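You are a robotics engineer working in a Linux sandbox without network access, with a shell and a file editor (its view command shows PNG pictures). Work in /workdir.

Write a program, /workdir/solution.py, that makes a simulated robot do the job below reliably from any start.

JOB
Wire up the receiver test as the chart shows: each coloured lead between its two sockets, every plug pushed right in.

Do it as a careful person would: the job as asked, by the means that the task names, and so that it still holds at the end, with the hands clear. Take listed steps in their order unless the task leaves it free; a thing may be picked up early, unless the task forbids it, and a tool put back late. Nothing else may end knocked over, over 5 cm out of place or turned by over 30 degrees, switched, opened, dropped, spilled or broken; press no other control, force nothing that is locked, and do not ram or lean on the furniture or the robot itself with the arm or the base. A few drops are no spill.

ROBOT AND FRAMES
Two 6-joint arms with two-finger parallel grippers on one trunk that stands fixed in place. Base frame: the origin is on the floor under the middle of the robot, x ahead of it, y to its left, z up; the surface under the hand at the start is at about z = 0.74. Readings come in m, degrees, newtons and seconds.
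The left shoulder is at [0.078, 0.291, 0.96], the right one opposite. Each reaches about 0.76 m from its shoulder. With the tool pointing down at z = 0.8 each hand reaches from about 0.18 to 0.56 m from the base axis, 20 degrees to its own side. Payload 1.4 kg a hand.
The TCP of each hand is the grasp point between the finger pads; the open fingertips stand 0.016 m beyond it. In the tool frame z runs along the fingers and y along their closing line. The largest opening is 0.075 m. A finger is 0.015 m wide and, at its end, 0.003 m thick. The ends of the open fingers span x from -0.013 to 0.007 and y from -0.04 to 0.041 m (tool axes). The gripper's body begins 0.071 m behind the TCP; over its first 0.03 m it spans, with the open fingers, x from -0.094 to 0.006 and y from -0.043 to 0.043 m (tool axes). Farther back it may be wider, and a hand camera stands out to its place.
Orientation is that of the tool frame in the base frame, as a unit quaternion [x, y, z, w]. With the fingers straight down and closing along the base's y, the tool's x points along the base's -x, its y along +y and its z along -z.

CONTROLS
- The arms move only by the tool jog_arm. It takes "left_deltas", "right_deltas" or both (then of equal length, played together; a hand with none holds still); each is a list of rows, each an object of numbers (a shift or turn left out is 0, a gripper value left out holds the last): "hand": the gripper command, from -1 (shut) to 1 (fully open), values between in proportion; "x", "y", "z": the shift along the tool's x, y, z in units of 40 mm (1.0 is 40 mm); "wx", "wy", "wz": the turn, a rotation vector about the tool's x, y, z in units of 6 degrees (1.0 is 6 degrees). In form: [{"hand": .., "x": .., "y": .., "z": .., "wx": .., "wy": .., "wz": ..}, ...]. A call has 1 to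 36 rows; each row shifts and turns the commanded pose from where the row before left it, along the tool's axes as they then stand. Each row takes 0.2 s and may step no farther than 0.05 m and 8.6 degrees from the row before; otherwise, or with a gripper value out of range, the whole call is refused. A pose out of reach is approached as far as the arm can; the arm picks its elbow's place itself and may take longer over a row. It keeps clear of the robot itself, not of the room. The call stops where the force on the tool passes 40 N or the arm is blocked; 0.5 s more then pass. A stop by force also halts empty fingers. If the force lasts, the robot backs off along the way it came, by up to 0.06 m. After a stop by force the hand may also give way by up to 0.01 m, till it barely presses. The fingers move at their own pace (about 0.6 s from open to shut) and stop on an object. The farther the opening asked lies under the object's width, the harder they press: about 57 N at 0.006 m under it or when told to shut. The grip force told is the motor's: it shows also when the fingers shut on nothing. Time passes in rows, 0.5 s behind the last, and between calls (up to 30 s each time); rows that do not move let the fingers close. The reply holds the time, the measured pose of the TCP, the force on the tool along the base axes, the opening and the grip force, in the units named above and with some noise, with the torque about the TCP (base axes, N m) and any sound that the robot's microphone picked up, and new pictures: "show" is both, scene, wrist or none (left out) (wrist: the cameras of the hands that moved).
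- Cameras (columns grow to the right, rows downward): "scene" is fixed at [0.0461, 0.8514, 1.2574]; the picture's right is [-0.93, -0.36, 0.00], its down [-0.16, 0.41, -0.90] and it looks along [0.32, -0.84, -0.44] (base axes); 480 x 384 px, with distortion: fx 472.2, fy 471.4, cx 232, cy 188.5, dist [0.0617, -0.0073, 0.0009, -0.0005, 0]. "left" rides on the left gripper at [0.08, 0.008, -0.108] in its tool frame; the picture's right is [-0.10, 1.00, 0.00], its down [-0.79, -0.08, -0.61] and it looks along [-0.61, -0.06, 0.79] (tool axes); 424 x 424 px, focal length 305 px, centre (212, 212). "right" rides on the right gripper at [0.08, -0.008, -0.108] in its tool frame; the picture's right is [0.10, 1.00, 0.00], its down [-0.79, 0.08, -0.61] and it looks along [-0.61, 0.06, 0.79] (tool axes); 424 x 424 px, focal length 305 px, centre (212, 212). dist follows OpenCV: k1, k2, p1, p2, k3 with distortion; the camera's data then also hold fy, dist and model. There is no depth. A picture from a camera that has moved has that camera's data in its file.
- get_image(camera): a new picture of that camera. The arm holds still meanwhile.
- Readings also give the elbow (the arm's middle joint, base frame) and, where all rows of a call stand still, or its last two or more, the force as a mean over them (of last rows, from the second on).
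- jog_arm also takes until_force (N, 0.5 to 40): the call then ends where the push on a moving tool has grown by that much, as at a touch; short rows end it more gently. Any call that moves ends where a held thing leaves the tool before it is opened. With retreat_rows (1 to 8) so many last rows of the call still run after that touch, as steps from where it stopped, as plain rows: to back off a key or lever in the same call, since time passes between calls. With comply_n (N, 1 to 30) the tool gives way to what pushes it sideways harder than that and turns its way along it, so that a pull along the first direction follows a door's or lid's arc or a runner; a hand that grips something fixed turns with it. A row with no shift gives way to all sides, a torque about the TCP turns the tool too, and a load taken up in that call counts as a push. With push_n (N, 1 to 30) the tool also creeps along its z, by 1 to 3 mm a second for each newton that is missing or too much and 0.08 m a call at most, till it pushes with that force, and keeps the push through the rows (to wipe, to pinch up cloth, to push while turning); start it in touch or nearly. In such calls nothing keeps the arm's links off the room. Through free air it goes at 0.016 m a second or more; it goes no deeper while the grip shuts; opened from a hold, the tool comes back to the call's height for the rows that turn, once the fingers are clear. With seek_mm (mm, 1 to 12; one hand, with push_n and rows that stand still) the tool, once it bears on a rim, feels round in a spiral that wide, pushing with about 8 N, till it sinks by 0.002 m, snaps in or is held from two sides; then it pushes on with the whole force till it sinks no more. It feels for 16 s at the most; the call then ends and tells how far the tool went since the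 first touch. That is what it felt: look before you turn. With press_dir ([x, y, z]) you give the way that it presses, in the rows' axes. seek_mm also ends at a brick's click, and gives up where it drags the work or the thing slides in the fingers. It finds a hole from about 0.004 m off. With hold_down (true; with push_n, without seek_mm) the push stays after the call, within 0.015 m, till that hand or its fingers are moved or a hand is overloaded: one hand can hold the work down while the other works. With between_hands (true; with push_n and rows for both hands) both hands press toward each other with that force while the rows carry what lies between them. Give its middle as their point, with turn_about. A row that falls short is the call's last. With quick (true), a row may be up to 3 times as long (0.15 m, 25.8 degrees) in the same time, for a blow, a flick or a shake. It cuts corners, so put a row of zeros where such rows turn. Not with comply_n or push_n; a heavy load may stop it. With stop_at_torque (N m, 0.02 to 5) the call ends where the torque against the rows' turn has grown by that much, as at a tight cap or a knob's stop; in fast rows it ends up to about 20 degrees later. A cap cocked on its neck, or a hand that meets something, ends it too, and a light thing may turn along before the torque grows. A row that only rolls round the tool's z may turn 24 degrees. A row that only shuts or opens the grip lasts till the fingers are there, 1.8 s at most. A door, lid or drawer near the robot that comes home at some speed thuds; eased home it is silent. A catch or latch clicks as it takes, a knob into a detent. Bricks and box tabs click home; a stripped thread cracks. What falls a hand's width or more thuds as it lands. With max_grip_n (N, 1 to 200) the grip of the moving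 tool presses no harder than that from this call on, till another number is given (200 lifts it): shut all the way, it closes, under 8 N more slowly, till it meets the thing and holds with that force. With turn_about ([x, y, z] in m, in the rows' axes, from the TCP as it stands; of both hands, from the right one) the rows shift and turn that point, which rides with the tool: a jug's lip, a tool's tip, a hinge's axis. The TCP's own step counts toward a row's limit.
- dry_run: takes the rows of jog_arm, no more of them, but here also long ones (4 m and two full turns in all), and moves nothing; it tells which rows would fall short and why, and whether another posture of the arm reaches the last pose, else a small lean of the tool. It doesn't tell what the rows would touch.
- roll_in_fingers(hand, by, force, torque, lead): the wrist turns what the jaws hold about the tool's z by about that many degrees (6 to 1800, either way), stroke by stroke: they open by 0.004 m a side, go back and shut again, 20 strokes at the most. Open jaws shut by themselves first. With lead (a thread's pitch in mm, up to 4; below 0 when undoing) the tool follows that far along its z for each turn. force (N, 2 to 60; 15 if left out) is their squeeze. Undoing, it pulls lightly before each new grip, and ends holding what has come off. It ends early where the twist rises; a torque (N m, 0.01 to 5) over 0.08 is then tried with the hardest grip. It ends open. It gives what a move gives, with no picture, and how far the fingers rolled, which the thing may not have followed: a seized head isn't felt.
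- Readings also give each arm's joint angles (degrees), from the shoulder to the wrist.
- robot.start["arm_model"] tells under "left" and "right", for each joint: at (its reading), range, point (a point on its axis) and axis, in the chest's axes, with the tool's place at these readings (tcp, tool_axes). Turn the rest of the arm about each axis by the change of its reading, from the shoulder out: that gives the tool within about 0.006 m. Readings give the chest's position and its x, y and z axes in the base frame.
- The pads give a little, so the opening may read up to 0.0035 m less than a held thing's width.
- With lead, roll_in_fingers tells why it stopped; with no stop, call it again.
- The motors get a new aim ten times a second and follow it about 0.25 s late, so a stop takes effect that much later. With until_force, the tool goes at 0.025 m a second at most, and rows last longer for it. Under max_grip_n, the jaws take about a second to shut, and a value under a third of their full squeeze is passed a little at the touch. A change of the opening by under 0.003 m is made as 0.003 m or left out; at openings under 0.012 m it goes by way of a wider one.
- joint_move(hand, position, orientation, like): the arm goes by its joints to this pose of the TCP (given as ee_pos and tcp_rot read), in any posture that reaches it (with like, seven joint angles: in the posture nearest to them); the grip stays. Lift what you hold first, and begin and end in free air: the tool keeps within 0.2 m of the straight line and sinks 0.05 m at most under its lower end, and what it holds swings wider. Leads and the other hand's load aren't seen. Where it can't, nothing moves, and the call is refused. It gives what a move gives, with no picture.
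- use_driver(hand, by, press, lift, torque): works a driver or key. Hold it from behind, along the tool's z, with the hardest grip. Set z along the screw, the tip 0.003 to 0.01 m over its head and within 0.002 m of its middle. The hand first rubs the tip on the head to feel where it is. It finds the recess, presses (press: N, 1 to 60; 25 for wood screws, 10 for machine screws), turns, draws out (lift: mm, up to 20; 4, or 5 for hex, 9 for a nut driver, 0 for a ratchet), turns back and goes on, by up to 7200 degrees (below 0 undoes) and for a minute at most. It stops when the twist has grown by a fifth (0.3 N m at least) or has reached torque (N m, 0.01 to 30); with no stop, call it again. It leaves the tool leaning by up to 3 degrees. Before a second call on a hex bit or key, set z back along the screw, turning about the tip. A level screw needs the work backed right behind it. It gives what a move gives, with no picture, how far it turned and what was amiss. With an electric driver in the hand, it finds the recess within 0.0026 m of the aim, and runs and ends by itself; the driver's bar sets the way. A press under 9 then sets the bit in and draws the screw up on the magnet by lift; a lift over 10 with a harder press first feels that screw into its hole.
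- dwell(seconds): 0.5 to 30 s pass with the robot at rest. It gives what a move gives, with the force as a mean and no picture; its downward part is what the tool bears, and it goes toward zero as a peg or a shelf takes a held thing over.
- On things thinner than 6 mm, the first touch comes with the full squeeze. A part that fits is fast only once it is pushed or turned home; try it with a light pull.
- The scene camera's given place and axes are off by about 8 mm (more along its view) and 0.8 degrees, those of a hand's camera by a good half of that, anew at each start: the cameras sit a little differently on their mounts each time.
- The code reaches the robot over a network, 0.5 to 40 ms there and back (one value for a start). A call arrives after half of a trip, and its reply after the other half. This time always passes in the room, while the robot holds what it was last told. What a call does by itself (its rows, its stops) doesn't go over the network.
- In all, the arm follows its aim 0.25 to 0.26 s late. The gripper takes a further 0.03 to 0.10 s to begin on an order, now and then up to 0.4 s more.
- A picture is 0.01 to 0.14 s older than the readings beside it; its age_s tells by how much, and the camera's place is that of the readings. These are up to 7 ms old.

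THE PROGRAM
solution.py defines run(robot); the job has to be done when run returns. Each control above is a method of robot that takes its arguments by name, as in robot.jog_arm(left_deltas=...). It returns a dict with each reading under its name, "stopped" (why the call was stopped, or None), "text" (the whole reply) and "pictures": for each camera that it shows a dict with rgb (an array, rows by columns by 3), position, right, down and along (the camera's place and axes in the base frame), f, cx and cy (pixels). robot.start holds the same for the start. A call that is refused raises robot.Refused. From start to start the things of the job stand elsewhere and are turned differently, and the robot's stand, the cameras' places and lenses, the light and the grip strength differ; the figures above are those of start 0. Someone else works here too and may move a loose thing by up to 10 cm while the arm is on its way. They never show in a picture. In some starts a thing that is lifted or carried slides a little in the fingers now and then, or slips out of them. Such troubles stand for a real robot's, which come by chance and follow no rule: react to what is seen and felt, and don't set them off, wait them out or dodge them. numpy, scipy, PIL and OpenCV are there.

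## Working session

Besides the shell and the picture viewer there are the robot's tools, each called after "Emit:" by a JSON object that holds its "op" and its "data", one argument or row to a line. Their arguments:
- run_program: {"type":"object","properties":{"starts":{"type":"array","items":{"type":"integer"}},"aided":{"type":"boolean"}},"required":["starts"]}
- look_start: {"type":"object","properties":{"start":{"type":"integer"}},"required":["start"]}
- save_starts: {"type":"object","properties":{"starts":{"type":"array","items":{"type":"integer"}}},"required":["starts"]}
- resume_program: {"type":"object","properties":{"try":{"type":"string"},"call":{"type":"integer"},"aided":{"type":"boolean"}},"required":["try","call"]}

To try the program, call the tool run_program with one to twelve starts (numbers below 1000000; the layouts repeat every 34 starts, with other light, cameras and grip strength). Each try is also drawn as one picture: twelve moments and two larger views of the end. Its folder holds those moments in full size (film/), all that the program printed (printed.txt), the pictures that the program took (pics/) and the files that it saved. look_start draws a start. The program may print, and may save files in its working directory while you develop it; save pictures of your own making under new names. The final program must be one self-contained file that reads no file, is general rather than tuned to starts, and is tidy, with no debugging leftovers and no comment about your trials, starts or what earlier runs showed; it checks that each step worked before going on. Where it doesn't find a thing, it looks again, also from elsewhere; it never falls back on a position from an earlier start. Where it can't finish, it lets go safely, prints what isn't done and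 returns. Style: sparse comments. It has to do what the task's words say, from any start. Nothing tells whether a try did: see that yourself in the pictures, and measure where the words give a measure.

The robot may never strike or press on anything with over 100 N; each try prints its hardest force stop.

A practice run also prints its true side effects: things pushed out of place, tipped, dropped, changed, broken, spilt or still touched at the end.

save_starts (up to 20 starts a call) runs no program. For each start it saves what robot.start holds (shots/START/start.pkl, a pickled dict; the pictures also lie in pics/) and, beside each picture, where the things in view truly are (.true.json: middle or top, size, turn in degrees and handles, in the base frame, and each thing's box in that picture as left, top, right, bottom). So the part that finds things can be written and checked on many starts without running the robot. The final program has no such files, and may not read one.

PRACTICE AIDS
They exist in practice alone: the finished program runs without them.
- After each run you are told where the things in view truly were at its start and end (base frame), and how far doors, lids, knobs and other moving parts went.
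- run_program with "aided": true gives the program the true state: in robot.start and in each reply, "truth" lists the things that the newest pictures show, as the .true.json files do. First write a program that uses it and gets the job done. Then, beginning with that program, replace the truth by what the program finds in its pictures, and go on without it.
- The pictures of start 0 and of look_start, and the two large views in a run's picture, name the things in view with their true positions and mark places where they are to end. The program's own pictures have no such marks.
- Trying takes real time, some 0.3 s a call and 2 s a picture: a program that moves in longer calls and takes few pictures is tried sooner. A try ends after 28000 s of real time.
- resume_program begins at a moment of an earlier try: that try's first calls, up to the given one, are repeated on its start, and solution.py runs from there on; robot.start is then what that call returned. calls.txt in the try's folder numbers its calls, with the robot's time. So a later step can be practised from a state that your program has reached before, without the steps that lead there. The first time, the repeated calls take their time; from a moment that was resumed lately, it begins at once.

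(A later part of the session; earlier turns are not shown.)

```bash
cd /workdir && tail -n 130 solution.py; for d in $(ls -d */04[234]_* 04[234]_* 2>/dev/null); do echo "$d: $(tr '\n' '|' < $d/printed.txt | cut -c1-220)"; done
```

```text
        now = np.array([plug.T[1, 3] for plug in plugs])
        ys = np.r_[now, np.arange(-0.32, 0.321, 0.002)]
        pairs = np.stack(np.meshgrid(ys, ys), -1).reshape(-1, 2)
        width = pairs[:, 1] - pairs[:, 0]
        strain = np.clip(width, ELBOW_ROOM, 0.12) - width
        pinch = np.c_[self.shade(pairs, earlier), self.crowding(pairs, colour), strain]
        effort = np.abs(pairs - now) + 0.05 * (pairs != now)
        pair = pairs[((pinch ** 2).sum(1) / 0.0006 + effort.sum(1)).argmin()]
        k = int(pair[1] > now[1] or pair[0] == now[0])
        socket = self.wiring[colour][1 - k]
        return pair[k] != now[k] and any(self.shift(plugs[k], spot) for spot in self.spots(plugs[k], pair[k], socket))

    def next_plug(self, colour):
        plugs, sockets = sorted(self.plugs(colour), key=lambda plug: -plug.T[1, 3]), self.open_sockets(colour)
        if len(plugs) < 2:
            return plugs[0], min(sockets, key=lambda socket: abs(SOCKET_Y[socket] - plugs[0].T[1, 3]))

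        def strain(k, j):
            pull = (SOCKET_Y[sockets[j]] - plugs[1 - k].T[1, 3]) * (1 - 2 * k)
            return max(0, pull - 0.1) + 0.03 * (k != j) + (pull < 0.025)

        k, j = min(itertools.product((0, 1), (0, 1)), key=lambda kj: strain(*kj))
        return plugs[k], sockets[j]

    def handle(self, arm, plug, hold, action, goal):
        """Picks a loose plug and lays or seats it; if that fails, it is laid back."""
        pick(arm, plug, hold, self.obstacles(plug))
        try:
            return action(arm, plug.colour, goal)
        except Setback:
            if arm.holding:
                lay(arm, plug.colour, shifted(plug.T @ hold, [0, 0, 0.003]))
            raise

    def leave_in(self, arm, socket, snapped):
        """Lets go; a plug that was not heard to snap counts as home if it stands flush after several pushes."""
        self.seated[socket] = pose(SOCKETS[socket] + [HOME, 0, 0])
        if snapped:
            self.home.add(socket)
        let_go(arm, look=not snapped)
        if not snapped:
            view = arm.look()
            fit, proud = plug_in_socket(view, self.lead_of(socket), socket)
            self.seated[socket] = fit.T
            if self.pushes[socket] > 1 and fit.sure > SURELY_IN and proud < 0.002:
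                self.home.add(socket)

    def push_again(self, socket):
        plug = Plug(self.lead_of(socket), self.seated[socket])
        self.pushes[socket] += 1
        arm, hold = self.way_in(plug, plug.T, socket) or (self.arms_for(plug, SOCKET_Y[socket])[0], INSERTING[0])
        pick(arm, plug, hold, self.obstacles(plug))
        self.leave_in(arm, socket, push_home(arm, plug.colour, socket, *pin_tip(arm, plug.colour, socket)))

    def bring_in(self, colour):
        """Seats a plug of this lead, or first lays it where it can be taken for that."""
        plug, socket = self.next_plug(colour)
        self.tries[colour] += 1
        way = self.tries[colour] % 4 and self.way_in(plug, plug.T, socket)
        if way:
            arm, hold = way
            self.pushes[socket] = 0
            self.leave_in(arm, socket, self.handle(arm, plug, hold, seat, socket))
            self.tries.clear()
        elif not any(self.shift(plug, spot) for spot in self.other_spots(plug, socket)):
            raise Setback('no arm reaches the %s plug' % colour)

    def prepare(self, colour, later):
        """Clears the mat under where this lead will hang; tells whether a plug was moved."""
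        for other in later:
            under = [self.shade(plug.T[1, 3], [colour]) > 0.008 for plug in self.plugs(other)]
            if len(under) == 2 and any(under) and self.moves[other] < 4 and self.make_room(other):
                return True
        return False

    def step(self):
        """Does the next thing; tells whether there was one."""
        for socket in self.seated:
            if socket not in self.home and self.pushes[socket] < 6:
                self.push_again(socket)
                return True
        todo = [colour for colour in self.order if self.plugs(colour) and self.tries[colour] < 12]
        if not todo:
            return False
        colour, *later = todo
        if len(self.open_sockets(colour)) < 2 or not self.prepare(colour, later):
            self.bring_in(colour)
        return True

    def recover(self):
        """Lets go and lifts any hand that is still down."""
        for arm in self.arms:
            for last in (False, False, True):
                try:
                    if arm.tool()[2, 3] < TRAVEL_Z - 0.01 or arm.holding:
                        let_go(arm)
                except Setback:
                    if last:
                        raise

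    def work(self):
        self.find_board()
        self.read_chart()
        idle = bumps = 0
        for _ in range(100):
            self.survey()
            self.order = self.order or sorted(self.wiring, key=self.outward)
            if len(self.home) == 12:
                return
            try:
                idle = 0 if self.step() else idle + 1
            except Setback as setback:
                print('Planning anew: %s.' % setback)
                bumps += 'force' in str(setback)
                self.recover()
            if idle > 2 or bumps > 3:
                return


def run(robot):
    bench = Bench(robot)
    try:
        bench.work()
    except (Setback, robot.Refused) as setback:
        print('Stopped: %s.' % setback)
    bench.park()
    for socket in sorted(set(range(12)) - bench.home):
        print('Not done: socket %d from the left has %s.'
              % (socket + 1, 'a plug that may not be right in' if socket in bench.seated else 'no plug'))
    print('%d of 12 plugs are pushed home.' % len(bench.home))
runs/042_start336: 12 of 12 plugs are pushed home.|
runs/042_start337: 12 of 12 plugs are pushed home.|
runs/042_start338: 12 of 12 plugs are pushed home.|
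runs/042_start339: Planning anew: the green plug did not go in.|12 of 12 plugs are pushed home.|
runs/042_start340: Planning anew: no arm reaches the white plug.|Planning anew: no arm reaches the white plug.|12 of 12 plugs are pushed home.|
runs/042_start341: 12 of 12 plugs are pushed home.|
runs/042_start342: 12 of 12 plugs are pushed home.|
runs/042_start343: 12 of 12 plugs are pushed home.|
runs/042_start344: 12 of 12 plugs are pushed home.|
runs/042_start345: 12 of 12 plugs are pushed home.|
runs/042_start346: 12 of 12 plugs are pushed home.|
runs/042_start347: 12 of 12 plugs are pushed home.|
runs/043_start348: 12 of 12 plugs are pushed home.|
runs/043_start349: 12 of 12 plugs are pushed home.|
runs/043_start350: 12 of 12 plugs are pushed home.|
runs/043_start351: 12 of 12 plugs are pushed home.|
runs/043_start352: 12 of 12 plugs are pushed home.|
runs/043_start353: 12 of 12 plugs are pushed home.|
runs/043_start354: 12 of 12 plugs are pushed home.|
runs/043_start355: 12 of 12 plugs are pushed home.|
runs/043_start356: Planning anew: the blue plug did not go in.|12 of 12 plugs are pushed home.|
runs/043_start357: 12 of 12 plugs are pushed home.|
runs/043_start358: 12 of 12 plugs are pushed home.|
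runs/044_start359: 12 of 12 plugs are pushed home.|
runs/044_start360: 12 of 12 plugs are pushed home.|
runs/044_start361: 12 of 12 plugs are pushed home.|
runs/044_start362: 12 of 12 plugs are pushed home.|
runs/044_start363: 12 of 12 plugs are pushed home.|
runs/044_start364: 12 of 12 plugs are pushed home.|
runs/044_start365: 12 of 12 plugs are pushed home.|
runs/044_start366: 12 of 12 plugs are pushed home.|
runs/044_start367: 12 of 12 plugs are pushed home.|
runs/044_start368: 12 of 12 plugs are pushed home.|
runs/044_start369: 12 of 12 plugs are pushed home.|
```

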